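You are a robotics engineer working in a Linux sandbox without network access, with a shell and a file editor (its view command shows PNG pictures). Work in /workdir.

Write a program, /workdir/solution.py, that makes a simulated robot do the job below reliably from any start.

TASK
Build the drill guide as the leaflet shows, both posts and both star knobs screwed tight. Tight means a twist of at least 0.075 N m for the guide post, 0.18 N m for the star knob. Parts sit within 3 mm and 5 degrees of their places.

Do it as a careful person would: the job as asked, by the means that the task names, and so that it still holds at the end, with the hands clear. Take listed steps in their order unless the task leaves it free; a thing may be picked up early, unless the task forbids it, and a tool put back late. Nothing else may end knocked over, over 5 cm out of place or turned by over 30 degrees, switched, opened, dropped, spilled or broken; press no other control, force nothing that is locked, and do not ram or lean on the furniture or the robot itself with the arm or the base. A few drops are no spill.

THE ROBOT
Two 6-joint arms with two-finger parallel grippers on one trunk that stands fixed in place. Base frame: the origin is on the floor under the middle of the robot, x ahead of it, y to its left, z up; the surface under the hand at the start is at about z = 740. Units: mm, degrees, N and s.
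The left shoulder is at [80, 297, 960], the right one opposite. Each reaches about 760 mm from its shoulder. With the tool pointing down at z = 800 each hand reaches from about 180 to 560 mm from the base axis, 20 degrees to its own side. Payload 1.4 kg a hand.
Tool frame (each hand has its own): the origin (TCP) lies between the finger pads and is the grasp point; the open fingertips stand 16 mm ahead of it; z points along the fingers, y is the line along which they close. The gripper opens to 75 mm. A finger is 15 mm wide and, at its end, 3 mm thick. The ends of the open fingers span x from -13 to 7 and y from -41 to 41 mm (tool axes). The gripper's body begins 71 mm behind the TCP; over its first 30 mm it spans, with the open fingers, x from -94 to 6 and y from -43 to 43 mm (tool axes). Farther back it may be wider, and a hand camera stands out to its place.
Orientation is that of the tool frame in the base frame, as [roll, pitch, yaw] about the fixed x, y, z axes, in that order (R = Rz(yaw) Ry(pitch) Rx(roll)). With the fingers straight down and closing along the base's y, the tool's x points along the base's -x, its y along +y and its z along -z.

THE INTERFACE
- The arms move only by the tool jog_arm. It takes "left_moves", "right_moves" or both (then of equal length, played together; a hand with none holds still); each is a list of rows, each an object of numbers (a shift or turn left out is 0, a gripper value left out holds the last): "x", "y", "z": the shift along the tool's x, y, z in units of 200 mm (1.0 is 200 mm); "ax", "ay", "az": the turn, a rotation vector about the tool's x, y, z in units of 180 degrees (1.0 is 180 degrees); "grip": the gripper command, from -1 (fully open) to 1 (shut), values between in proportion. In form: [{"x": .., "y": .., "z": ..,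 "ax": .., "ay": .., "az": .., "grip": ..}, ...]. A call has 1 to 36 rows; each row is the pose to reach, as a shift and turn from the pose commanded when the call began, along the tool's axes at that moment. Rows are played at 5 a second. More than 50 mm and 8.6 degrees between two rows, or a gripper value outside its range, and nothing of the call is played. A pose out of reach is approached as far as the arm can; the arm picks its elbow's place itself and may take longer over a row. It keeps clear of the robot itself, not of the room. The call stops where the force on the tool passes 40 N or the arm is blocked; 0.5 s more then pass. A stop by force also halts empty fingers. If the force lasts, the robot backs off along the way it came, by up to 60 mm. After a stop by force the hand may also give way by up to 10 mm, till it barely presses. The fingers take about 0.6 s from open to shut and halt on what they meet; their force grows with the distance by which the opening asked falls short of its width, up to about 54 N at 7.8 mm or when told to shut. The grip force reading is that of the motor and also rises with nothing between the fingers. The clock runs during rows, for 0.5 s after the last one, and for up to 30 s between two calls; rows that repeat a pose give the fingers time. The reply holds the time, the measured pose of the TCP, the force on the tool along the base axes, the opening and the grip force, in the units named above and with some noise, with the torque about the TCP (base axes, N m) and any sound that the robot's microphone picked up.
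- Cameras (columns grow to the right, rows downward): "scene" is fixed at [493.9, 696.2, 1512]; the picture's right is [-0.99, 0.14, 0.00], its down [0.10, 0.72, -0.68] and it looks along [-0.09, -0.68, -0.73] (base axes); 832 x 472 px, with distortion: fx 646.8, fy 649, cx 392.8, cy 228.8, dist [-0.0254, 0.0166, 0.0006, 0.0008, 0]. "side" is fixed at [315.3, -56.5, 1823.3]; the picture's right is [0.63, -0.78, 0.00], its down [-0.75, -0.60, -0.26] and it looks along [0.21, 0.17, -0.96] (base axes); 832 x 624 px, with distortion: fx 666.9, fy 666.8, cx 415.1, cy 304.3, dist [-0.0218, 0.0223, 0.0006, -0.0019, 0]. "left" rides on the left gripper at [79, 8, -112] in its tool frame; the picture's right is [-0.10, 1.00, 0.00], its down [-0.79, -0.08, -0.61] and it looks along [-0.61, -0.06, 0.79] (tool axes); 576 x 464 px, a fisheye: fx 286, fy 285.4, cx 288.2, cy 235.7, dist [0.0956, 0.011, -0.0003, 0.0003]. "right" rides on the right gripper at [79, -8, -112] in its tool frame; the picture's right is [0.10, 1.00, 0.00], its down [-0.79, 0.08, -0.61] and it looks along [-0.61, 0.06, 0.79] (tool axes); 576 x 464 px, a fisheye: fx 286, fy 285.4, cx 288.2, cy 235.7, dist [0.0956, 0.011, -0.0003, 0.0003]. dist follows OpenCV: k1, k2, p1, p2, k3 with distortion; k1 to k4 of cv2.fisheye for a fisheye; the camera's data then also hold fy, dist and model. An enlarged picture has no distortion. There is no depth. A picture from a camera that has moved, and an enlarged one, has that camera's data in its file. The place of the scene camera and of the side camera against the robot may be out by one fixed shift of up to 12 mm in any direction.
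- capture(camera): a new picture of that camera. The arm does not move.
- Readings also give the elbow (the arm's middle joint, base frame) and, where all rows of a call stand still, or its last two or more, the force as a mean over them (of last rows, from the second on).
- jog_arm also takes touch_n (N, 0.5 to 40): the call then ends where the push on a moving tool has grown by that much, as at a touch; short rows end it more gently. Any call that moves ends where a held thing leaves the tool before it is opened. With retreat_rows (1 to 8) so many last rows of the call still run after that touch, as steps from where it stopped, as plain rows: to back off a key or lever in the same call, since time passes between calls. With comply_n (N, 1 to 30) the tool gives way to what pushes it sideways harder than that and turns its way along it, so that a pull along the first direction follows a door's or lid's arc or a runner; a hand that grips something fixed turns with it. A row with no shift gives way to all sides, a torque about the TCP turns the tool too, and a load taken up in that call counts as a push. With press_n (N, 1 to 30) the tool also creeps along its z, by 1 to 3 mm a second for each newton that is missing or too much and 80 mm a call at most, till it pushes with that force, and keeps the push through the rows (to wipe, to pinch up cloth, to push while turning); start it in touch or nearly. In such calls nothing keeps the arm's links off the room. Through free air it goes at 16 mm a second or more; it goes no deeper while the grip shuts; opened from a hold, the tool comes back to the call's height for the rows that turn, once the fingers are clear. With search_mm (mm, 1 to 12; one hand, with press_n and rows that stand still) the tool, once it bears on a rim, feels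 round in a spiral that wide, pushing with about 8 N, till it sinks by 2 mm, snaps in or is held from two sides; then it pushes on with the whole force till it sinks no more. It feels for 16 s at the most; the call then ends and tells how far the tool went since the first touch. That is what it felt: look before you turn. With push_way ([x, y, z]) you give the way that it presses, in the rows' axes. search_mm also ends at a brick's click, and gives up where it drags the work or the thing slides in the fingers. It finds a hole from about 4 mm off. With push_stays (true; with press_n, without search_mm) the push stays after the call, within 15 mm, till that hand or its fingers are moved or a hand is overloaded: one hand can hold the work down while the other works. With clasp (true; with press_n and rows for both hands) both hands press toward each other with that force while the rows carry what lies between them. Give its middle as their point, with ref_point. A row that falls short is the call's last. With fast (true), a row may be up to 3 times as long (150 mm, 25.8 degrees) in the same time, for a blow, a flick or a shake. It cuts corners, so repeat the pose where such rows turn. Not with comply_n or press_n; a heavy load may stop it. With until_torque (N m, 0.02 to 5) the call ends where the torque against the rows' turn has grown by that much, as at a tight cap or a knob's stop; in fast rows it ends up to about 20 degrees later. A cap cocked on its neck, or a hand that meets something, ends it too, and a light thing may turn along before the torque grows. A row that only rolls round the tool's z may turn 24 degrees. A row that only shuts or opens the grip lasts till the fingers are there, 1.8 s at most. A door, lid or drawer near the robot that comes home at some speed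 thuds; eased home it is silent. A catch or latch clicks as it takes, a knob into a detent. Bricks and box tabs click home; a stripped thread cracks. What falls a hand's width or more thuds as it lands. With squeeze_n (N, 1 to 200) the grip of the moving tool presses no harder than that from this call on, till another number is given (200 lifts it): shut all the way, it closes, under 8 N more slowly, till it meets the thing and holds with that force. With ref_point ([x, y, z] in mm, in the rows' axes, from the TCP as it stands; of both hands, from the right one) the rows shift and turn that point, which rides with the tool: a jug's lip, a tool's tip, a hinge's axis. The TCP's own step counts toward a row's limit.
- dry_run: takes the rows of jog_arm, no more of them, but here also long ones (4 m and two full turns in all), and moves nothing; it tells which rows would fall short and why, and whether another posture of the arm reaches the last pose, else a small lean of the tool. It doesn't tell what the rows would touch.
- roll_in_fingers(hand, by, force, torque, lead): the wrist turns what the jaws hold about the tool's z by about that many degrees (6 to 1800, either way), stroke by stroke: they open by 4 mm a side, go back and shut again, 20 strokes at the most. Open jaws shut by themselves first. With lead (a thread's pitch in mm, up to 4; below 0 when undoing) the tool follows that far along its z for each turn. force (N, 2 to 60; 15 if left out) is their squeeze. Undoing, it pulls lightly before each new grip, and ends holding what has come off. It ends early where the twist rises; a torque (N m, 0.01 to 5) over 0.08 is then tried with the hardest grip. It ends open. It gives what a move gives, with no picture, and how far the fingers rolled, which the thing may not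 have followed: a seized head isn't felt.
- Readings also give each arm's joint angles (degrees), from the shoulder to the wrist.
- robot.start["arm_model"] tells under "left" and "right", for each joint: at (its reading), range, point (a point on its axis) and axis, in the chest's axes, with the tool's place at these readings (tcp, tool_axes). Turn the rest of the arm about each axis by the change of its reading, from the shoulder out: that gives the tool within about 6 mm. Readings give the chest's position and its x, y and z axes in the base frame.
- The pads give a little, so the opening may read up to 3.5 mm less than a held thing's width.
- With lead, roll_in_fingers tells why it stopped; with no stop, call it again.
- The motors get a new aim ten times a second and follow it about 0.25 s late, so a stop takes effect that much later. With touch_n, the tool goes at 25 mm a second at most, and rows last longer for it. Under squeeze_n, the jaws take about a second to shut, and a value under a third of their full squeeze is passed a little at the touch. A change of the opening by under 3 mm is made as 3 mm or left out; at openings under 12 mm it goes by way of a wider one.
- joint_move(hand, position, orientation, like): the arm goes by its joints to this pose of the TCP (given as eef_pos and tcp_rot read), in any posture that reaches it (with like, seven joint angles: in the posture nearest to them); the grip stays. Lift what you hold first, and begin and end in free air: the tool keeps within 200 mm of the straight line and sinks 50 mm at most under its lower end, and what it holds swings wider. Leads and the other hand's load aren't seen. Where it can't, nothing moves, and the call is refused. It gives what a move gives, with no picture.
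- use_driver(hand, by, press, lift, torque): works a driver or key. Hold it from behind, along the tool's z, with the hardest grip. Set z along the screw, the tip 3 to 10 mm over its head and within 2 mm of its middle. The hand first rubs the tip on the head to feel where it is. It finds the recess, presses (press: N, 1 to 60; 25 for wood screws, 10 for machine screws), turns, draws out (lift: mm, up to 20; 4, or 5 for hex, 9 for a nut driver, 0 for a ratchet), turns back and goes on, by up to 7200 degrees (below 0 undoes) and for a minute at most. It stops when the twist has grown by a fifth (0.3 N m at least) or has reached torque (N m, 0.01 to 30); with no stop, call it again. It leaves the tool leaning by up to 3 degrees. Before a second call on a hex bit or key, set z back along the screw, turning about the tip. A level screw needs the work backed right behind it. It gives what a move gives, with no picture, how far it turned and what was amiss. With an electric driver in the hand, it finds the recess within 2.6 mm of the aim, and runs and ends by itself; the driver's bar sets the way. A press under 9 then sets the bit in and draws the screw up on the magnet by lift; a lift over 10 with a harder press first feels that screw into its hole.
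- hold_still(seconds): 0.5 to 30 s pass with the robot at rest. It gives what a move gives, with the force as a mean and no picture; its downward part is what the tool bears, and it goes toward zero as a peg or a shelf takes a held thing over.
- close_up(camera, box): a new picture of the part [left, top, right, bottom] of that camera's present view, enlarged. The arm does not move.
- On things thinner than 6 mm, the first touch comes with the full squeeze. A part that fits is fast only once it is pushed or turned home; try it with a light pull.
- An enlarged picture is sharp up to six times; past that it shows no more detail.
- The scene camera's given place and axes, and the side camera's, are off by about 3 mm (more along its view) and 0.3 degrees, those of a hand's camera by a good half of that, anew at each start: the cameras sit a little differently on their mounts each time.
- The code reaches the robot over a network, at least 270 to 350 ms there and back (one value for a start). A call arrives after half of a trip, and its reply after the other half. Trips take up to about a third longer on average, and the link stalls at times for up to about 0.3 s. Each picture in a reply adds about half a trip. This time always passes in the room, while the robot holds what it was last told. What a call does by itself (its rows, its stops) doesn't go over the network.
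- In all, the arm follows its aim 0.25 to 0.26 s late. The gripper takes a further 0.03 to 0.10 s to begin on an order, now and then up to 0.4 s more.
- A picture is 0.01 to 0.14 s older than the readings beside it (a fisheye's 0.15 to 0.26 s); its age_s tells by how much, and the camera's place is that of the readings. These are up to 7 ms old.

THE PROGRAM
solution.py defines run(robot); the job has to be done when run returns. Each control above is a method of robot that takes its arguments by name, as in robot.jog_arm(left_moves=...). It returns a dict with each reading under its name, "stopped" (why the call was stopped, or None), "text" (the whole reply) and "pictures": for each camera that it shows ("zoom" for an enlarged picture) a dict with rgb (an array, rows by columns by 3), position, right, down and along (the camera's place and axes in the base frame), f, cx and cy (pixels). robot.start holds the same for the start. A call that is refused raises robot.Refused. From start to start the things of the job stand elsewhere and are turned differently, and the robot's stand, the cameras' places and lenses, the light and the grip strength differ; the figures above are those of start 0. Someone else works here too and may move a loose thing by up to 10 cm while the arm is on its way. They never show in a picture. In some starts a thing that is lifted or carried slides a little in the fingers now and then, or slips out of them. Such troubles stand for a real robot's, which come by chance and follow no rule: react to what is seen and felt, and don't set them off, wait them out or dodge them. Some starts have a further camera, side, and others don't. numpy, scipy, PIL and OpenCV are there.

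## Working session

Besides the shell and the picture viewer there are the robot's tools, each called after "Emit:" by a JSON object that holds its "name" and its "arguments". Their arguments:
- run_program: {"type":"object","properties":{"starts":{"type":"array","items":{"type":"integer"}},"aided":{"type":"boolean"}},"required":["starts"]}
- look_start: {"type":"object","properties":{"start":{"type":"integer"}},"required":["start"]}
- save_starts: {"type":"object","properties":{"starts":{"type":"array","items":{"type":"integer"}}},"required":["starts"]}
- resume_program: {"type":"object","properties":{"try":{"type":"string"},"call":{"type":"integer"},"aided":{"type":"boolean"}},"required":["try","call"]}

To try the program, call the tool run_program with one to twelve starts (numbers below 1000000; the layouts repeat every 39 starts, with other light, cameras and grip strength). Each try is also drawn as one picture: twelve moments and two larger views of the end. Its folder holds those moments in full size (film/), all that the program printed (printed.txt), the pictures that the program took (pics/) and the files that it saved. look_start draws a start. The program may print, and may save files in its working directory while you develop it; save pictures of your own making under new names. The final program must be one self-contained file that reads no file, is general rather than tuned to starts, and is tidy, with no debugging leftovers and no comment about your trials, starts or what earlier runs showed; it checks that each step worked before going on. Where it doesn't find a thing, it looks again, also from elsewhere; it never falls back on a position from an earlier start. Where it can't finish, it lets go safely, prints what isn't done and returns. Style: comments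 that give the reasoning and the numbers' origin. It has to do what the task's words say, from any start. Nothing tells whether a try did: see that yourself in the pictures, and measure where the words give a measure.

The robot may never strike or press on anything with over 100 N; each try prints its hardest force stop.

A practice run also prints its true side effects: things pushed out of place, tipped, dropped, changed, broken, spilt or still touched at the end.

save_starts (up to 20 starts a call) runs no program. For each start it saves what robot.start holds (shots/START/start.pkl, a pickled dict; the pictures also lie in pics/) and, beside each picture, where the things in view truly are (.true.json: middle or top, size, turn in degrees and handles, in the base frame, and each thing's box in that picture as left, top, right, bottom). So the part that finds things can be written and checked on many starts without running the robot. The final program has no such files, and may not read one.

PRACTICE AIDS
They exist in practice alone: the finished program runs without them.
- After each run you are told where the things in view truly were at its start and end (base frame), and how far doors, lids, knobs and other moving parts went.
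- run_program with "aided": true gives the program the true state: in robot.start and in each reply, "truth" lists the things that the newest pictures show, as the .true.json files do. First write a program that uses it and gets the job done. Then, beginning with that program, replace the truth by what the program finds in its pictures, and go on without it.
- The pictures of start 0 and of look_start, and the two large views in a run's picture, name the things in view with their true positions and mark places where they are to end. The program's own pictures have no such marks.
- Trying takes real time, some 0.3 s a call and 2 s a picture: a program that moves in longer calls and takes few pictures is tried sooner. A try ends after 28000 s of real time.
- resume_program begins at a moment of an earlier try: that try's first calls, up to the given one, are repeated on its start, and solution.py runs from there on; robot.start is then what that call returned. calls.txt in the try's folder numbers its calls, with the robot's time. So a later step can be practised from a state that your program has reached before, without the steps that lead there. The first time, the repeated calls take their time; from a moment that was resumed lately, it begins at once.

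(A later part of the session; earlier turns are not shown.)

```bash
cd /workdir && cat src/a_geometry.py src/b_vision.py
```

```text
import contextlib
import functools
import itertools

import cv2
import numpy as np
from scipy.sparse.csgraph import dijkstra
from scipy.spatial import ConvexHull
from scipy.spatial.transform import Rotation

cv2.setNumThreads(1)

TABLE = 740.0       # height of the table top, from the task
UP = np.array([0.0, 0.0, 1.0])
DEG = np.pi / 180
TIP = np.array([0.0, 0.0, 12.0])    # the middle of the fingertips' pads, in the tool frame


# ---------------------------------------------------------------------------------------------
# Rigid poses: 4 x 4 matrices, in mm
# ---------------------------------------------------------------------------------------------

def pose(R=None, p=(0, 0, 0)):
    T = np.eye(4)
    if R is not None:
        T[:3, :3] = R
    T[:3, 3] = p
    return T


def shift(x=0.0, y=0.0, z=0.0):
    return pose(None, (x, y, z))


def inv(T):
    return pose(T[:3, :3].T, -T[:3, :3].T @ T[:3, 3])


def apply(T, points):
    return np.asarray(points, float) @ T[:3, :3].T + T[:3, 3]


def rot(vector):
    return cv2.Rodrigues(np.array(vector, float))[0]


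def rotvec(R):
    return Rotation.from_matrix(R[:3, :3]).as_rotvec()


def spun(degrees):
    return pose(rot(UP * degrees * DEG))


def step(six):
    """The pose made of a shift and a rotation vector."""
    return pose(rot(six[3:]), six[:3])


def difference(A, B):
    """Shift and rotation vector, in world axes, that take pose A to pose B."""
    return np.r_[B[:3, 3] - A[:3, 3], rotvec(B[:3, :3] @ A[:3, :3].T)]


def moved(T, six):
    """The inverse of difference()."""
    return pose(rot(six[3:]) @ T[:3, :3], T[:3, 3] + six[:3])


def adjoint(T):
    """Carries a small motion (shift, turn) from the frame T to the frame that T is given in."""
    A = np.zeros((6, 6))
    A[:3, :3] = A[3:, 3:] = T[:3, :3]
    A[:3, 3:] = np.cross(T[:3, 3], T[:3, :3].T).T
    return A


def norm(v):
    return np.linalg.norm(v, axis=-1)


def unit(v):
    return v / (norm(v)[..., None] + 1e-12)


def cross(a, b):
    return np.array([a[1] * b[2] - a[2] * b[1], a[2] * b[0] - a[0] * b[2], a[0] * b[1] - a[1] * b[0]])


def angle_about(axis, a, b):
    """The turn about the axis, in radians, from direction a to direction b."""
    return np.arctan2(axis @ cross(a, b), a @ b - (a @ axis) * (b @ axis))


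def heading(v):
    return np.arctan2(v[1], v[0]) / DEG


def lean(T):
    """Degrees between the frame's z and the vertical."""
    return np.arccos(np.clip(T[2, 2], -1, 1)) / DEG


def upright(T):
    """The same frame, stood straight about its origin."""
    axis = cross(T[:3, 2], UP)
    return pose(rot(unit(axis) * lean(T) * DEG) @ T[:3, :3], T[:3, 3])


def tool_pose(point, azimuth, tilt):
    """Fingers closing level, tilted from straight down towards the azimuth (degrees)."""
    return shift(*point) @ spun(azimuth) @ pose(rot([0, (180 - tilt) * DEG, 0]))


# ---------------------------------------------------------------------------------------------
# Shapes: edges to match in pictures, and solids that hide things or stand in the way
# ---------------------------------------------------------------------------------------------

class Shape:
    """Made of upright tubes and convex hulls. Each edge has a trust: the rims that touch the
    table merge with their own shadow and show 1 to 2 mm too wide, so they count little."""

    def __init__(self, colour=None, period=0):
        self.colour = colour
        self.period = period    # degrees after which it looks the same again; 0 for round things
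        self.finest = np.inf    # pixels per mm beyond which its texture spoils its outline
        self.curves, self.walls, self.tubes, self.hulls = [], [], [], []
        self.skin = np.zeros((0, 3))

    def curve(self, points, trust=1.0):
        points = np.array(points, float)
        run = np.r_[0, np.cumsum(norm(np.diff(points, axis=0)))]
        self.curves.append((points, run, trust))
        return self

    def circle(self, r, z, x=0.0, trust=1.0):
        a = np.linspace(0, 2 * np.pi, 73)
        return self.curve(np.c_[x + r * np.cos(a), r * np.sin(a), z + 0 * a], trust)

    def tube(self, r, z0, z1, x=0.0, bore=0.0, outline=True):
        self.tubes.append((x, r, bore, z0, z1))
        if outline:
            self.walls.append((x, r, z0, z1))
        a = np.linspace(0, 2 * np.pi, max(8, int(r)), endpoint=False)
        for z in np.linspace(z0, z1, 2 + int((z1 - z0) / 7)):
            self.skin = np.r_[self.skin, np.c_[x + r * np.cos(a), r * np.sin(a), z + 0 * a]]
        return self

    def hull(self, corners, spacing=7.0):
        corners = np.array(corners, float)
        hull = ConvexHull(corners)
        self.hulls.append(np.unique(hull.equations.round(6), axis=0))
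        points = [corners]
        for a, b, c in corners[hull.simplices]:
            n = 1 + int(max(norm(b - a), norm(c - a), norm(c - b)) / spacing)
            points.append([a + (b - a) * i / n + (c - a) * j / n
                           for i in range(n + 1) for j in range(n + 1 - i)])
        points = np.vstack(points)
        first = np.unique(np.round(points / spacing), axis=0, return_index=True)[1]
        self.skin = np.r_[self.skin, corners, points[first]]
        return self

    def box(self, xs, ys, zs, spacing=7.0):
        return self.hull([(x, y, z) for x in xs for y in ys for z in zs], spacing)

    def coloured(self):
        """The part of the skin that has the shape's colour."""
        return self.skin

    def bounds(self):
        """The middle of the box round the shape, its half sizes, and half its diagonal."""
        low, high = self.skin.min(0), self.skin.max(0)
        return (low + high) / 2, (high - low) / 2, norm(high - low) / 2

    def edges(self, eye, spacing):
        """Points on the edges that an eye sees, with the edge's direction and trust at each."""
        curves = list(self.curves)
        for x, r, z0, z1 in self.walls:
            far = np.hypot(eye[0] - x, eye[1])
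            if far > 1.05 * r:
                for a in np.arctan2(eye[1], eye[0] - x) + np.array([-1, 1]) * np.arccos(r / far):
                    ends = np.array([(x + r * np.cos(a), r * np.sin(a), z) for z in (z0, z1)])
                    curves.append((ends, np.array([0, z1 - z0]), 1.0))
        found = []
        for points, run, trust in curves:
            n = max(2, int(run[-1] / spacing))
            at = (np.arange(n) + 0.5) * run[-1] / n
            i = np.searchsorted(run, at) - 1
            way = unit(points[i + 1] - points[i])
            found.append(np.c_[points[i] + way * (at - run[i])[:, None], way, np.full(n, trust)])
        found = np.vstack(found)
        found = found[~self.hides(found[:, :3], eye, -0.15)]
        return found[:, :3], found[:, 3:6], found[:, 6]

    def hides(self, points, eye, grow):
        """Which points the solids, grown by that much, hide from the eye."""
        far = norm(eye - points)
        way = unit(eye - points) + 1e-9
        flat = way[:, 0] ** 2 + way[:, 1] ** 2
        hidden = np.zeros(len(points), bool)

        def through_disc(x, r):
            mid = ((x - points[:, 0]) * way[:, 0] - points[:, 1] * way[:, 1]) / flat
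            outside = ((points[:, 0] - x) ** 2 + points[:, 1] ** 2 - r * r) / flat
            half = np.sqrt(np.maximum(mid * mid - outside, 0))
            return mid - half, mid + half

        for x, r, bore, z0, z1 in self.tubes:
            low, high = ((z - points[:, 2]) / way[:, 2] for z in (z0 - grow, z1 + grow))
            a, b = through_disc(x, r + grow)
            a = np.maximum(np.maximum(np.minimum(low, high), a), 0)
            b = np.minimum(np.minimum(np.maximum(low, high), b), far)
            length = b - a
            if bore > max(grow, 0):
                c, d = through_disc(x, bore - grow)
                length -= np.maximum(np.minimum(b, d) - np.maximum(a, c), 0)
            hidden |= length > 0.05
        for planes in self.hulls:
            rate = way @ planes[:, :3].T + 1e-12
            at = (grow - points @ planes[:, :3].T - planes[:, 3]) / rate
            enter = np.where(rate < 0, at, 0).max(1).clip(0)
            hidden |= np.minimum(np.where(rate > 0, at, np.inf).min(1), far) - enter > 0.05
        return hidden

    def distance(self, points):
        """The least distance of the points from the solids; below zero inside."""
        least = np.inf
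        for x, r, bore, z0, z1 in self.tubes:
            out = np.hypot(points[:, 0] - x, points[:, 1])
            out = np.maximum(out - r, bore - out if bore else -r)
            up = np.maximum(points[:, 2] - z1, z0 - points[:, 2])
            both = np.where((out > 0) & (up > 0), np.hypot(out, up), np.maximum(out, up))
            least = min(least, both.min())
        for planes in self.hulls:
            least = min(least, (points @ planes[:, :3].T + planes[:, 3]).max(1).min())
        return least


def clearance(solids, others, enough):
    """The least distance between two lists of (shape, pose), up to enough."""
    least = enough
    for b, B in others:
        middle, half, radius = b.bounds
        back = inv(B)
        for a, A in solids:
            T = back @ A
            if norm(apply(T, a.bounds[0]) - middle) < a.bounds[2] + radius + least:
                points = apply(T, a.skin)
                points = points[(np.abs(points - middle) < half + max(least, 1)).all(1)]
                if len(points):
                    least = min(least, b.distance(points))
    return least


# The parts' measures below were taken from enlarged pictures. Each origin is the middle of the
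# part's underside, and x runs along the line of the two posts.
POST_X = 60.0       # from the middle of the base to each post
BOSS_TOP = 26.0
POCKET_FLOOR = 5.0
POST_LENGTH = 181.0
POST_FOOT = 14.0    # the threaded end that goes into the boss
POST_SHOULDER = 153.6


def base_shape():
    s = Shape("teal", 180)
    for z, trust in ((9.6, 1.0), (0.0, 0.05)):
        for k in (-1, 1):
            s.curve([(85 * k, -37, z), (85 * k, 37, z)], trust)
            s.curve([(-67, 54.9 * k, z), (67, 54.9 * k, z)], trust)
    s.hull([(x * i, y * j, z) for x, y in ((84.8, 38), (79, 49), (68, 54.7))
            for i in (-1, 1) for j in (-1, 1) for z in (0, 9.5)], 12)
    for x in (-POST_X, POST_X):
        s.tube(12.95, 10, BOSS_TOP, x, bore=6.5).circle(12.95, BOSS_TOP - 0.2, x)
        s.circle(12.95, 10, x, 0.2).circle(6.5, BOSS_TOP, x).circle(5.3, BOSS_TOP - 1.2, x)
    s.tube(28.85, 10, 16, bore=23.9).circle(28.85, 15.8).circle(28.85, 10, 0, 0.2)
    return s.circle(23.9, 16).circle(22.45, 14.6)


def ring_shape(colour, r, height, mouth, bore):
    s = Shape(colour).tube(r, 0, height, bore=mouth)
    s.circle(r - 0.15, height - 0.15).circle(r - 0.15, 0.15, trust=0.05)
    return s.circle(mouth, height).circle(bore, height - mouth + bore)


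def bush_shape():
    s = Shape("steel").tube(9.4, 20, 32).tube(6, 0, 20)
    return s.circle(9.2, 31.8).circle(9.4, 20, trust=0.3).circle(3.4, 32).circle(5.7, 0.3)


def post_shape():
    s = Shape("steel").tube(6, POST_FOOT, POST_SHOULDER - 1).tube(4.9, 0.5, POST_FOOT)
    s.tube(2.95, POST_SHOULDER, POST_LENGTH - 0.5).circle(2.7, POST_LENGTH - 0.3)
    s.circle(6, POST_SHOULDER - 1).circle(5, POST_SHOULDER)
    return s.circle(6, POST_FOOT).circle(4.6, 0.3)


def spring_shape():
    s = Shape("steel").tube(9.5, 0, 55, bore=7.5)
    s.finest = 1.3      # the coils blur into a grey tube
    return s.circle(9.5, 54.5).circle(7.5, 54.5, trust=0.3).circle(9.5, 0.5, trust=0.05)


def carriage_shape():
    s = Shape("teal", 180).box((-50, 50), (-8.7, 8.7), (56.8, 80.7))
    s.tube(17.85, 52.5, 84.7).circle(17.85, 84.7).circle(17.85, 52.5)
    for k in (-1, 1):
        x = k * POST_X
        s.tube(13.35, 49, 85.2, x, bore=6.45)
        s.circle(13.35, 85.2, x).circle(6.45, 85.2, x).circle(13.35, 49, x, 0.05)
        for y in (-8.7, 8.7):
            for z in (56.8, 80.7):
                s.curve([(19 * k, y, z), (46 * k, y, z)])
    s.coloured = s.skin
    s.tube(14.6, 16, 52.5).tube(6, 0, 16, outline=False)
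    s.tube(11, 84.7, 87, outline=False).circle(11, 87)
    # The hexagonal drive shank: 10 mm across its flats, with two corners on the x axis.
    a = np.arange(7) * 60 * DEG
    top = np.c_[5.75 * np.cos(a), 5.75 * np.sin(a), 104 + 0 * a]
    for corner in top[:6]:
        s.curve([corner, corner - 17 * UP], 0.3)
    return s.curve(top, 0.3).hull(np.r_[top[:6], top[:6] - 17 * UP])


def yoke_shape():
    s = Shape("red", 180).tube(35.85, 0, 16, bore=25.9)
    s.circle(35.85, 15.8).circle(25.9, 15.8)
    s.circle(35.85, 0.2, trust=0.05).circle(25.9, 0.2, trust=0.05)
    for k in (-1, 1):
        x = k * POST_X
        s.tube(12.45, 0, 16, x, bore=3.45).box((32 * k, 52 * k), (-9.3, 9.3), (0, 15.4))
        s.circle(12.45, 15.8, x).circle(3.45, 15.8, x).circle(12.45, 0.2, x, 0.05)
        for y in (-9.3, 9.3):
            s.curve([(36 * k, y, 15.4), (50 * k, y, 15.4)])
            s.curve([(36 * k, y, 0.2), (50 * k, y, 0.2)], 0.05)
    return s


def knob_shape():
    s = Shape("black", 60).tube(8.5, 0, 9).circle(8.5, 0.2, trust=0.05).circle(3.2, 20)
    a = np.arange(0, 361, 5) * DEG
    r = 13.4 + 1.33 * np.cos(6 * a)
    for z, scale in ((9.0, 1.0), (18.5, 1.0), (20.0, 0.89)):
        s.curve(np.c_[scale * r * np.cos(a), scale * r * np.sin(a), z + 0 * a])
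    s.tube(11.9, 9, 19.8, outline=False)
    return s.hull([(13.4 * np.cos(b), 13.4 * np.sin(b), z) for b in a[:-1:12] for z in (9, 18.5)])


def rack_shape():
    """The wooden block with the posts and the bush in it."""
    s = Shape("wood", 360).box((-95, 95), (-40, 40), (0, 34), 12)
    for z, trust in ((34, 1.0), (0, 0.05)):
        s.curve([(-95, -40, z), (95, -40, z), (95, 40, z), (-95, 40, z), (-95, -40, z)], trust)
    return s


def rest_shape():
    """The wooden stand under the carriage; only in the way, never looked for."""
    s = Shape().box((-80, 80), (-32, 32), (0, 8), 12)
    return s.box((-76, -44), (-21, 21), (8, 62), 12).box((44, 76), (-21, 21), (8, 62), 12)


def finger_shape(side):
    """One finger, in the tool frame, with its pad at y = 0."""
    def mirrored(points):
        return np.array(points, float) * [1, side, 1]

    s = Shape()
    s.hull(mirrored([(6, 0, 16), (6, 2.6, 16), (-6.6, 0, 15), (-6.6, 2.6, 15),
                     (6, 1, -11.5), (6, 7.7, -11.5), (-29, 0.6, -11.5), (-29, 7.7, -11.5)]), 3.5)
    s.hull(mirrored([(6, 1, -11.5), (6, 7.7, -11.5), (-29, 0.6, -11.5), (-29, 7.7, -11.5),
                     (-62, 2, -47), (-62, 22, -47), (6, 2, -47), (6, 22, -47)]))
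    s.hull(mirrored([(-62, 2, -47), (-62, 22, -47), (6, 2, -47), (6, 22, -47)]
                    + [(x, y, z) for x in (6, -102) for y in (3, 28) for z in (-60, -76)]))
    # Its outline against the table, as the hand's own camera sees it.
    for ends in ([(3.2, 0, 15.6), (-5.5, -0.1, 14.7)], [(-9.4, 0, 11.4), (-29.3, 0.6, -12.1)],
                 [(6, 3, 14.1), (5.9, 7.15, -8.8)], [(5.9, 8.65, -14), (6.1, 17.55, -35.8)],
< truncated lines 380-675 >
...       self.tool = chest @ pose(u @ v, model["tcp"])
        self.shoulder = self.points[0]
        # The last two axes meet in a point that lies in the plane of the arm.
        self.wrist = self.points[5] + self.axes[5] * ((self.points[4] - self.points[5]) @ self.axes[5])

    def forward(self, q):
        """The tool's pose, and each joint's axis and a point on it."""
        R, p = np.eye(3), np.zeros(3)
        axes, points = np.empty((6, 3)), np.empty((6, 3))
        for i in range(6):
            axes[i], points[i] = R @ self.axes[i], R @ self.points[i] + p
            R = R @ rot(self.axes[i] * (q[i] - self.rest[i]))
            p = points[i] - R @ self.points[i]
        return pose(R, p) @ self.tool, axes, points

    @staticmethod
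    def jacobian(T, axes, points):
        return np.r_[np.cross(axes, T[:3, 3] - points).T, axes.T]

    def swing_for(self, goal):
        """The first joint's turn from its rest for a pose of the tool."""
        wrist = apply(goal @ inv(self.tool), self.wrist)
        return angle_about(self.axes[0], self.wrist - self.shoulder, wrist - self.shoulder)

    def solve(self, goal):
        """The joint angles for a pose of the tool, elbow up; None if it is too far. The limits are
        not looked at."""
        def turned(axis, angle, point):
            return shift(*point) @ pose(rot(axis * angle)) @ shift(*-point)

        axes, points, wrist = self.axes, self.points, self.wrist
        motion, swing = goal @ inv(self.tool), self.swing_for(goal)
        motion = turned(axes[0], -swing, points[0]) @ motion
        last = motion[:3, :3] @ axes[5]
        pitch = angle_about(axes[1], axes[5], last)
        hand = rot(axes[1] * pitch)
        yaw = angle_about(hand @ axes[4], hand @ axes[5], last)
        roll = angle_about(last, rot(hand @ axes[4] * yaw) @ hand @ axes[1], motion[:3, :3] @ axes[1])
        upper, fore = points[2] - points[1], points[3] - points[2]
        span = apply(motion, wrist) + hand @ (points[3] - wrist) - points[1]
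        bend = (span @ span - upper @ upper - fore @ fore) / (2 * norm(upper) * norm(fore))
        if abs(bend) > np.cos(self.LEAST_BEND):
            return None
        elbow = np.arccos(bend) - angle_about(axes[1], upper, fore)
        lift = angle_about(axes[1], upper + rot(axes[1] * elbow) @ fore, span)
        q = self.rest + [swing, lift, elbow, pitch - lift - elbow, yaw, roll]
        middle = self.limits.mean(1)
        return middle + (q - middle + np.pi) % (2 * np.pi) - np.pi


class Limb(Kinematics):
    """Where an arm's tool truly is. The readings come from the motors, and the tool lies some
    degrees from them. The difference is made up of these errors, which the filter learns."""

    ERRORS = np.r_[
        np.array([1.0, 1.5, 1.5, 2.5, 2.5, 2.5]) * DEG,     # the joints' zeros
        np.full(6, 0.25) * DEG,                             # what changes from posture to posture
        np.full(6, 0.6) * DEG,                              # per radian of each joint
        np.full(4, 0.3) * DEG,                              # sag per 100 mm of the load's lever
        5, 5, 5, 0.3 * DEG, 0.3 * DEG, 0.3 * DEG,           # the arm's foot
        2, 2, 4, 0.3 * DEG, 0.3 * DEG, 0.3 * DEG]           # the tool on its flange
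    LOCAL = slice(6, 12)
    # No weight holds the first joint to one side of its gear, so the arm stays behind by this much
    # whichever way the motor turns. Pictures show it as 2.7 mm from side to side, 500 mm out.
    BACKLASH = 0.155 * DEG
    kind = "arm"

    def __init__(self, belief, side, start):
        chest = pose(np.array(start["chest axes"]).T, start["chest position"])
        super().__init__(start["arm_model"][side], chest)
        self.belief, self.side = belief, side
        self.errors = np.zeros(len(self.ERRORS))
        belief.reset(self, self.ERRORS)
        self.q = self.swing = None
        self.behind = 0.0       # where the arm stands in the backlash
        self.take(start)
        self.lens = Lens(start["pictures"][side])
        self.mount = inv(self.read) @ camera_pose(start["pictures"][side])
        # The given place of the camera is off by about 1.5 mm, more along its view, and 0.2 degrees.
        self.camera = Frame(belief, self, self.mount, spread(1.2, 2.8, 0.2, 0.2))
        self.table_tint = None

    def take(self, reply):
        """Takes in the readings of a reply."""
        turn = Rotation.from_euler("xyz", reply[self.side + "_tcp_rot"], degrees=True)
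        self.read = pose(turn.as_matrix(), reply[self.side + "_eef_pos"])
        self.gap = reply[self.side + "_finger_gap"]
        self.force = np.array(reply.get(self.side + "_mean force", reply[self.side + "_wrist_force"]))
        q = np.array(reply[self.side + "_joint angles"])[self.JOINTS] * DEG
        swing = self.swing_for(self.read)
        if self.q is not None:
            self.behind = np.clip(self.behind + self.swing - swing, -self.BACKLASH, self.BACKLASH)
            # What was learnt about this posture alone fades over some 60 degrees of a joint.
            keep = np.ones(len(self.errors))
            keep[self.LOCAL] = np.exp(-np.abs(q - self.q) / (60 * DEG))
            rows = self.belief.rows[self]
            self.errors *= keep
            self.belief.cov[rows] *= keep[:, None]
            self.belief.cov[:, rows] *= keep
            self.belief.loosen(self, self.ERRORS * np.sqrt(1 - keep ** 2))
        self.q, self.swing = q, swing
        self.effect = self.effects(q)

    def jolt(self, swung):
        """A move that swung the first joint that far may have left the joints elsewhere in their play."""
        sigma = np.zeros(len(self.ERRORS))
        sigma[self.LOCAL] = 0.025 * DEG
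        sigma[self.LOCAL.start] = np.clip(0.3 * abs(swung), 0.045 * DEG, 0.1 * DEG)
        self.belief.loosen(self, sigma)

    def effects(self, q):
        """How each error moves the tool in this posture, in the tool's axes."""
        T, axes, points = self.forward(q)
        back = np.kron(np.eye(2), T[:3, :3].T)
        joints = back @ self.jacobian(T, axes, points)
        masses = np.array([points[2], points[3], (points[3] + T[:3, 3]) / 2])
        beyond = np.array([masses.mean(0), masses[1:].mean(0), masses[2], masses[2]])
        levers = -np.cross(axes[1:5], UP) * (beyond - points[1:5]) / 100
        usual = np.array([30, 30, 85, 50, 90, 0]) * DEG
        return np.c_[joints, joints, joints * (q - usual), joints[:, 1:5] * levers.sum(1),
                     adjoint(inv(T) @ shift(*self.shoulder)), np.eye(6)]

    def correct(self, change):
        self.errors = self.errors + change

    @property
    def pose(self):
        return self.read @ step(self.effect @ self.errors + self.effect[:, 0] * self.behind)

    def sway(self):
        J = np.zeros((6, len(self.belief.cov)))
        J[:, self.belief.rows[self]] = self.effect
        return J


def hidden(points, eye, solids, grow=0.6):
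    """Which of the points the solids, a list of (shape, pose), hide from the eye."""
    result = np.zeros(len(points), bool)
    if len(points):
        middle = points.mean(0)
        size, way = norm(points - middle).max(), unit(eye - middle)
        for shape, where in solids:
            off = apply(where, shape.bounds[0]) - middle
            if norm(off - way * np.clip(off @ way, 0, norm(eye - middle))) < size + shape.bounds[2]:
                back = inv(where)
                result |= shape.hides(apply(back, points), apply(back, eye), grow)
    return result


class Fit:
    """Matches one thing's edges in one view, and corrects the filter by what it finds."""

    def __init__(self, view, thing, blockers):
        self.view, self.thing = view, thing
        self.belief, self.camera = thing.belief, view.arm.camera
        self.blockers = blockers    # gives the shapes, with their poses, that may hide the thing
        self.limit = 110            # pixels; it is sought no farther than this from its believed place
        scale = view.f[0] / norm(apply(thing.pose, thing.shape.bounds[0]) - self.camera.pose[:3, 3])
        if scale > 1.2 * thing.shape.finest:
            self.view = view.reduced(thing.shape.finest / scale)
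            self.limit *= thing.shape.finest / scale

    def outline(self, shape=None, offset=np.eye(4), spacing=3.0):
        """The pixels, normals and trust of the visible edges, and how each pixel moves with the thing."""
        world = self.thing.pose
        T = inv(self.camera.pose) @ world
        self.scale = self.view.f[0] / norm(apply(T, self.thing.shape.bounds[0]))
        eye = self.camera.pose[:3, 3]
        points, ways, trust = (shape or self.thing.shape).edges(
            apply(inv(world @ offset), eye), max(spacing / self.scale, 0.7))
        points, ways = apply(offset, points), ways @ offset[:3, :3].T
        seen = apply(T, points)[:, 2] > 20
        seen &= ~hidden(apply(world, points), eye, self.blockers())
        points, ways, trust = points[seen], ways[seen], trust[seen]
        pixels = self.view.project(apply(T, points))
        slopes = np.stack([(self.view.project(apply(T, points + 0.01 * axis)) - pixels) / 0.01
                           for axis in np.eye(3)], 2)
        along = unit(np.einsum("nij,nj->ni", slopes, ways))
        motion = np.concatenate([slopes, np.cross(points[:, None], slopes)], 2)
        if isinstance(self.thing.parent, Limb):
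            trust = np.maximum(trust, (trust < 0.1) * 0.7)      # in the air it has no shadow
        return pixels, along[:, ::-1] * [1, -1], trust, motion

    def sway(self):
        """How the thing moves against the camera with each of the filter's unknowns."""
        return self.thing.sway() - adjoint(inv(self.thing.pose) @ self.camera.pose) @ self.camera.sway()

    def solve(self, J, offsets, weights, robust):
        """One step of the iterated filter, from offsets that the pixels show along the rows of J."""
        H = self.sway()
        cross = self.belief.cov @ H.T
        prior = H @ cross
        offsets = offsets + J @ H @ self.change
        fitted = H @ self.change
        for _ in range(4):
            misses = offsets - J @ fitted
            w = weights / (1 + (misses / robust) ** 2) ** 2
            A = J.T @ (J * w[:, None])
            gain = np.linalg.inv(np.eye(6) + A @ prior)
            pull = gain @ J.T @ (w * offsets)
            fitted = prior @ pull
        self.belief.correct(cross @ pull - self.change)
        self.change, self.surprise = cross @ pull, np.sqrt(max(pull @ prior @ pull, 0))
        self.gained = cross @ gain @ A @ cross.T
        return offsets - J @ fitted

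    def place(self, limit):
        """Slides the outline over the picture as far as the filter is unsure; False if out of sight."""
        pixels, normals, trust, motion = self.outline(spacing=5)
        if self.view.within(pixels).sum() < 10:
            return False
        H = self.sway()
        G = motion.mean(0) @ H
        unsure = G @ self.belief.cov @ G.T + 4 * np.eye(2)
        reach = int(min(3.5 * np.sqrt(np.linalg.eigvalsh(unsure)[1]), limit))
        grid = np.stack(np.meshgrid(*[np.arange(-reach, reach + 1)] * 2), 2) + G @ self.change
        likely = np.exp(-0.012 * np.einsum("ijk,kl,ijl->ij", grid, np.linalg.inv(unsure), grid))
        best = None
        yaw_error = np.sqrt(H[5] @ self.belief.cov @ H[5]) / DEG
        period = self.thing.shape.period
        turns = [0]
        if period and yaw_error > 4 and not self.change.any():
            most = min(2 * yaw_error, period / 2)
            turns = np.arange(-most, most, 10 if period == 60 else 5)
        for turn in turns:
            if turn:
                pixels, normals, _, _ = self.outline(offset=spun(turn), spacing=5)
            elif len(turns) > 1:
                pixels, normals, _, _ = self.outline(spacing=5)
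            if len(pixels):
                score = self.view.match(pixels, normals, reach) * likely
                if best is None or score.max() > best[0]:
                    row, column = np.unravel_index(score.argmax(), score.shape)
                    best = score.max(), turn, np.array([column, row]) - reach
        _, turn, slide = best
        if turn:
            self.thing.local = self.thing.local @ spun(turn)
            self.turned += turn
        motion = self.outline(spacing=5)[3]
        self.solve(motion.mean(0), slide, np.full(2, 1.0), np.inf)
        return True

    def run(self):
        """Finds the thing near its believed pose and sets support: the share of its edges seen."""
        self.change = np.zeros(len(self.belief.cov))
        self.turned, self.support, self.count, self.surprise = 0, 0.0, 0, 0.0
        if not self.place(self.limit) or not self.place(12):
            return self
        for reach in (7, 5, 4, 3, 3, 2, 2):
            pixels, normals, trust, motion = self.outline()
            inside = self.view.within(pixels)
            if inside.sum() < 12:
                self.support = 0.0
                return self
            normals, trust = normals[inside], trust[inside]
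            offsets, clarity = self.view.nearest_edges(pixels[inside], normals, reach)
            # Neighbouring points err alike, so all of them count as 30 at the most.
            error = np.hypot(0.3, 0.12 * self.scale) * max(1, reach / 4)
            weights = trust * clarity * min(0.4, 30 / trust.sum()) / error ** 2
            near = max(0.35 * reach, 0.3 * self.scale)
            misses = self.solve(np.einsum("ni,nij->nj", normals, motion[inside]), offsets, weights, near)
            self.support = (trust * clarity / (1 + (misses / (1.5 * near)) ** 4)).sum() / trust.sum()
            self.count = trust.sum()
        return self

    def colour_share(self):
        """The share of the pixels inside the thing's outline that have its colour."""
        shape, world, camera = self.thing.shape, self.thing.pose, self.camera.pose
        if shape.colour not in View.TINTS:
            return 1.0
        outline = self.view.pixels_of(apply(world, shape.skin))
        low, high = outline.min(0).clip(1), outline.max(0).clip(1, [self.view.width - 2, self.view.height - 2])
        pixels = np.stack(np.meshgrid(*np.linspace(low, high, 25).T), 2).reshape(-1, 2).round()
        pixels = pixels[self.view.within(pixels, 0)]
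        eye, rays = camera[:3, 3], self.view.rays(pixels) @ camera[:3, :3].T
        far = norm(apply(world, shape.bounds[0]) - eye)
        inside = hidden(eye + rays * (far + shape.bounds[2]), eye, [(shape, world)], -0.5)
        inside &= ~hidden(eye + rays * far, eye, self.blockers())
        columns, rows = pixels[inside].astype(int).T
        return self.view.painted(shape.colour)[rows, columns].mean() if len(rows) > 10 else 1.0

    def keep(self):
        cov = self.belief.cov - self.gained
        self.belief.cov = (cov + cov.T) / 2

    def undo(self):
        self.belief.correct(-self.change)
        self.thing.local = self.thing.local @ spun(-self.turned)
```

```bash
cd /workdir && sed -n 372,403p src/a_geometry.py; sed -n 1,275p src/b_vision.py
```

```text
                     (6, 1, -11.5), (6, 7.7, -11.5), (-29, 0.6, -11.5), (-29, 7.7, -11.5)]), 3.5)
    s.hull(mirrored([(6, 1, -11.5), (6, 7.7, -11.5), (-29, 0.6, -11.5), (-29, 7.7, -11.5),
                     (-62, 2, -47), (-62, 22, -47), (6, 2, -47), (6, 22, -47)]))
    s.hull(mirrored([(-62, 2, -47), (-62, 22, -47), (6, 2, -47), (6, 22, -47)]
                    + [(x, y, z) for x in (6, -102) for y in (3, 28) for z in (-60, -76)]))
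    # Its outline against the table, as the hand's own camera sees it.
    for ends in ([(3.2, 0, 15.6), (-5.5, -0.1, 14.7)], [(-9.4, 0, 11.4), (-29.3, 0.6, -12.1)],
                 [(6, 3, 14.1), (5.9, 7.15, -8.8)], [(5.9, 8.65, -14), (6.1, 17.55, -35.8)],
                 [(5.3, 0.95, 16), (5.7, 1.7, 16.1)]):
        s.curve(mirrored(ends))
    return s


def gripper_shape():
    """The gripper's body and motor."""
    s = Shape().box((-100, 9), (-46, 46), (-100, -71)).tube(30, -200, -100, -44)
    s.box((-100, 6), (-30, 30), (-71, -59))     # the fingers' racks
    return s.box((-98, -70), (-20, 20), (-122, -100))


SHAPES = {
    "base": base_shape(), "insert": ring_shape("orange", 22, 24, 7.8, 6.4), "bush": bush_shape(),
    "post": post_shape(), "seat": ring_shape("yellow", 13, 14, 7.7, 6.7), "spring": spring_shape(),
    "carriage": carriage_shape(), "yoke": yoke_shape(), "knob": knob_shape(),
    "rack": rack_shape(), "rest": rest_shape(), "gripper": gripper_shape(),
    "finger+": finger_shape(1), "finger-": finger_shape(-1),
    "camera": Shape().box((-14, 75), (-14, 14), (-138, -124)).box((72, 104), (-22, 22), (-148, -113)),
    # The wrist's two motors, in the frame of the last joint's housing.
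    "wrist": Shape().box((-148, -70), (-32, 32), (-230, -148), 10)
                    .box((-110, -10), (-42, 42), (-285, -200), 10),
    "forearm": Shape().tube(45, -30, 270),
}


# ---------------------------------------------------------------------------------------------
# Pictures
# ---------------------------------------------------------------------------------------------

class Lens:
    """Turns points in a camera's frame into pixels and back."""

    def __init__(self, picture):
        self.height, self.width = picture["rgb"].shape[:2]
        self.f = np.array([picture["f"], picture.get("fy", picture["f"])])
        self.centre = np.array([picture["cx"], picture["cy"]])
        self.fisheye = picture.get("model") == "fisheye"
        self.k = picture.get("dist")

    def stretch(self, angle):
        return np.polyval(np.r_[self.k[::-1], 1], angle * angle)

    def project(self, points):
        if self.fisheye:
            out = np.hypot(points[:, 0], points[:, 1]) + 1e-9
            angle = np.arctan2(out, points[:, 2])
            flat = points[:, :2] * (angle * self.stretch(angle) / out)[:, None]
        else:
            flat = points[:, :2] / np.maximum(points[:, 2:], 1e-3)
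        return flat * self.f + self.centre

    def rays(self, pixels):
        flat = (np.array(pixels, float) - self.centre) / self.f
        if not self.fisheye:
            return unit(np.c_[flat, np.ones(len(flat))])
        angle = out = norm(flat) + 1e-9
        for _ in range(12):
            angle = out / self.stretch(angle)
        return np.c_[flat * (np.sin(angle) / out)[:, None], np.cos(angle)]

    def within(self, pixels, border=4):
        return ((pixels > border) & (pixels < [self.width - border, self.height - border])).all(1)


def camera_pose(picture):
    u, _, v = np.linalg.svd(np.array([picture["right"], picture["down"], picture["along"]]).T)
    return pose(u @ v, picture["position"])


class View(Lens):
    """A picture from a hand's camera, prepared for finding edges and colours in it."""

    WAYS = 12   # edge directions told apart
    # The parts' tints, as log(red / green) and log(blue / green) less those of the table. Taken
    # against the table, they depend little on the light and the camera's colour cast.
    TINTS = {"teal": (-0.64, 0.29), "red": (0.69, 0.14), "orange": (0.36, -0.35), "yellow": (0.0, -0.58)}

    def __init__(self, picture, arm):
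        super().__init__(picture)
        self.arm = arm
        self.rgb = picture["rgb"]
        self.image = cv2.GaussianBlur(self.rgb.astype(np.float32), (0, 0), 0.7)
        # The logarithm gives an edge in the gripper's shadow the same strength as one in light.
        self.log = np.log(cv2.GaussianBlur(self.image, (0, 0), 1.0) + 12)
        self.slopes = [cv2.Sobel(self.log, -1, *order) / 8 for order in ((1, 0), (0, 1))]
        self.maps = {}
        self.tint = self.log[..., [0, 2]] - self.log[..., [1]]

    def reduced(self, factor):
        """The same view with fewer pixels."""
        rgb = cv2.resize(self.rgb, None, fx=factor, fy=factor, interpolation=cv2.INTER_AREA)
        (f, fy), (cx, cy) = self.f * factor, (self.centre + 0.5) * factor - 0.5
        model = "fisheye" if self.fisheye else None
        return View({"rgb": rgb, "f": f, "fy": fy, "cx": cx, "cy": cy, "dist": self.k, "model": model}, self.arm)

    def on_level(self, pixels, z):
        """Where the rays of these pixels reach that height; far away if they never do."""
        camera = self.arm.camera.pose
        rays = self.rays(pixels) @ camera[:3, :3].T
        return camera[:3, 3] + rays * ((z - camera[2, 3]) / np.minimum(rays[:, 2], -0.01))[:, None]

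    def pixels_of(self, points):
        return self.project(apply(inv(self.arm.camera.pose), points))

    def painted(self, colour):
        """Which pixels have that colour. Black plastic and steel both show as small dark grey spots."""
        tint = self.tint - self.arm.table_tint
        if colour not in self.TINTS:
            size = int(55 * self.f[0] / (self.arm.camera.pose[2, 3] - TABLE))     # 55 mm on the table
            darker = cv2.morphologyEx(self.log.mean(2), cv2.MORPH_BLACKHAT, np.ones((size, size), np.uint8))
            return (darker > 0.35) & (tint[..., 1] > 0) & (np.abs(tint[..., 0]) < 0.25)
        tints = np.array(list(self.TINTS.values()))
        along = tint @ unit(tints).T
        i = list(self.TINTS).index(colour)
        return (along.argmax(2) == i) & (along[..., i] > 0.5 * norm(tints[i]))

    def edge_map(self, way):
        """From 0 to 1: how clearly an edge with this normal passes each pixel."""
        if way not in self.maps:
            c, s = np.cos(way * np.pi / self.WAYS), np.sin(way * np.pi / self.WAYS)
            gx, gy = self.slopes
            across, along = gx * c + gy * s, gy * c - gx * s
            clear = (np.sqrt(np.einsum("ijk,ijk->ij", across, across))
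                     - np.sqrt(np.einsum("ijk,ijk->ij", along, along))).clip(0).astype(np.float32)
            self.maps[way] = cv2.GaussianBlur(clear / (clear + 0.04), (0, 0), 1.5)
        return self.maps[way]

    def match(self, pixels, normals, reach):
        """The mean edge strength under an outline, for every shift of it up to reach pixels."""
        total = np.zeros((2 * reach + 1, 2 * reach + 1), np.float32)
        ways = np.round(np.arctan2(normals[:, 1], normals[:, 0]) / np.pi * self.WAYS).astype(int)
        for (x, y), way in zip(np.round(pixels).astype(int) - reach, ways % self.WAYS):
            patch = self.edge_map(way)[max(y, 0):max(y + 2 * reach + 1, 0),
                                       max(x, 0):max(x + 2 * reach + 1, 0)]
            top, left = max(-y, 0), max(-x, 0)
            total[top:top + patch.shape[0], left:left + patch.shape[1]] += patch
        return total / len(pixels)

    def nearest_edges(self, pixels, normals, reach):
        """For each point, the offset along its normal to the likeliest edge, and its clarity."""
        steps = np.arange(-reach - 2, reach + 3)
        sideways = normals[:, ::-1] * [-1, 1]
        profiles = []
        for aside in (-1.5, 0, 1.5):
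            grid = (pixels + aside * sideways)[:, None] + steps[:, None] * normals[:, None]
            profiles.append(cv2.remap(self.image, grid.astype(np.float32), None, cv2.INTER_LINEAR,
                                      borderMode=cv2.BORDER_REPLICATE))
        mean = sum(profiles) / 3
        slope = norm(mean[:, 2:] - mean[:, :-2]) / 2
        before, here, after = slope[:, :-2], slope[:, 1:-1], slope[:, 2:]
        curve = np.minimum(before - 2 * here + after, -1e-6)
        offset = steps[2:-2] + np.clip(0.5 * (before - after) / curve, -0.5, 0.5)
        # An edge that crosses the profile at a slant belongs to something else.
        slant = norm(profiles[2] - profiles[0])[:, 2:-2] / 3
        strength = (here - slant).clip(0) * (here >= before) * (here > after)
        strength /= strength + 1.0 + 0.01 * norm(mean[:, 2:-2])
        best = (np.sqrt(here) * strength * np.exp(-0.5 * (offset / (0.6 * reach)) ** 2)).argmax(1)
        rows = np.arange(len(pixels))
        return offset[rows, best], strength[rows, best]


# ---------------------------------------------------------------------------------------------
# What the robot believes: one Kalman filter over the arms' errors and the places of all things
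# ---------------------------------------------------------------------------------------------

class Belief:
    """The covariance of all estimates. Each owner keeps its own mean and takes corrections."""

    def __init__(self):
        self.cov = np.zeros((0, 0))
        self.rows = {}

    def reset(self, owner, sigma):
        """Gives the owner's estimate these errors, unrelated to any other. Sigma is a vector, or
        a matrix with one independent error in each column."""
        if owner not in self.rows:
            self.rows[owner] = slice(len(self.cov), len(self.cov) + len(sigma))
            self.cov = np.pad(self.cov, (0, len(sigma)))
        rows = self.rows[owner]
        self.cov[rows] = self.cov[:, rows] = 0
        self.loosen(owner, sigma)

    @contextlib.contextmanager
    def trial(self):
        """Whatever is learnt or added within this is forgotten again."""
        saved = self.cov.copy(), dict(self.rows), [dict(vars(owner)) for owner in self.rows]
        yield
        self.cov, self.rows, states = saved
        for owner, state in zip(self.rows, states):
            vars(owner).update(state)

    def forget(self, owner):
        gone = self.rows.pop(owner)
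        self.cov = np.delete(np.delete(self.cov, gone, 0), gone, 1)
        size = gone.stop - gone.start
        for other, rows in self.rows.items():
            if rows.start > gone.start:
                self.rows[other] = slice(rows.start - size, rows.stop - size)

    def loosen(self, owner, sigma):
        rows = self.rows[owner]
        sigma = np.diag(sigma) if np.ndim(sigma) == 1 else sigma
        self.cov[rows, rows] += sigma @ sigma.T

    def correct(self, change):
        for owner, rows in self.rows.items():
            if change[rows].any():
                owner.correct(change[rows])


class Frame:
    """An uncertain pose that rides on a parent: an arm, another frame, or the room (None)."""

    def __init__(self, belief, parent, local, sigma):
        self.belief = belief
        self.put(parent, local, sigma)

    def put(self, parent, local, sigma):
        self.parent, self.local = parent, local
        self.belief.reset(self, sigma)

    def correct(self, change):
        self.local = self.local @ step(change)

    @property
    def pose(self):
        return self.local if self.parent is None else self.parent.pose @ self.local

    def hand_over(self, parent):
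        """From now on it rides on this parent; what is known of its place stays the same."""
        local = self.pose if parent is None else inv(parent.pose) @ self.pose
        change = np.eye(len(self.belief.cov))
        change[self.belief.rows[self]] = self.sway()
        if parent is not None:
            change[self.belief.rows[self]] -= adjoint(inv(local)) @ parent.sway()
        self.belief.cov = change @ self.belief.cov @ change.T
        self.parent, self.local = parent, local

    def sway(self):
        """How the frame moves, in its own axes, with each of the filter's unknowns."""
        if self.parent is None:
            J = np.zeros((6, len(self.belief.cov)))
        else:
            J = adjoint(inv(self.local)) @ self.parent.sway()
        J[:, self.belief.rows[self]] += np.eye(6)
        return J


def spread(across, up, tilt, yaw):
    """The six errors of a frame, from mm and degrees."""
    return np.array([across, across, up, tilt * DEG, tilt * DEG, yaw * DEG])


class Thing(Frame):
    def __init__(self, belief, kind, parent, local, sigma):
        super().__init__(belief, parent, local, sigma)
        self.kind = kind
        self.support = 0.0      # the share of its edges that the last look found
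        self.missed = False     # it should have shown well in the last look, and did not
        self.fitted = False     # it is built into the guide

    @property
    def shape(self):
        return SHAPES[self.kind]

    @property
    def root(self):
        """The thing itself, or what it stands in."""
        return self.parent.root if isinstance(self.parent, Thing) else self

    def doubt(self, mm):
        """It may have gone about that far: over the table, or in the plane of the fingers' pads."""
        root = self.root
        if root.parent is None:
            self.belief.loosen(root, spread(mm, 0, 0, 0.6 * mm * bool(root.shape.period)))
        else:
            sigma = np.r_[mm, 0.15, mm, np.array([0.3, 1.7 * mm, 0.6]) * DEG]
            self.belief.loosen(root, adjoint(inv(root.local) @ shift(*TIP)) * sigma)


class Kinematics:
    """The arm's six joints, from the model that the robot gives."""

    JOINTS = [0, 1, 3, 4, 5, 6]     # the third of the seven readings belongs to no joint
    LEAST_BEND = 15 * DEG           # with a straighter elbow the arm can't be steered

    def __init__(self, model, chest):
        def column(name):
            return np.array(model[name], float)[self.JOINTS]

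        self.axes = unit(column("axis")) @ chest[:3, :3].T
        self.points = apply(chest, column("point"))
        self.rest, self.limits = column("at") * DEG, column("range") * DEG
        u, _, v = np.linalg.svd(np.array(model["tool_axes"]).T)
        self.tool = chest @ pose(u @ v, model["tcp"])
        self.shoulder = self.points[0]
        # The last two axes meet in a point that lies in the plane of the arm.
        self.wrist = self.points[5] + self.axes[5] * ((self.points[4] - self.points[5]) @ self.axes[5])
```

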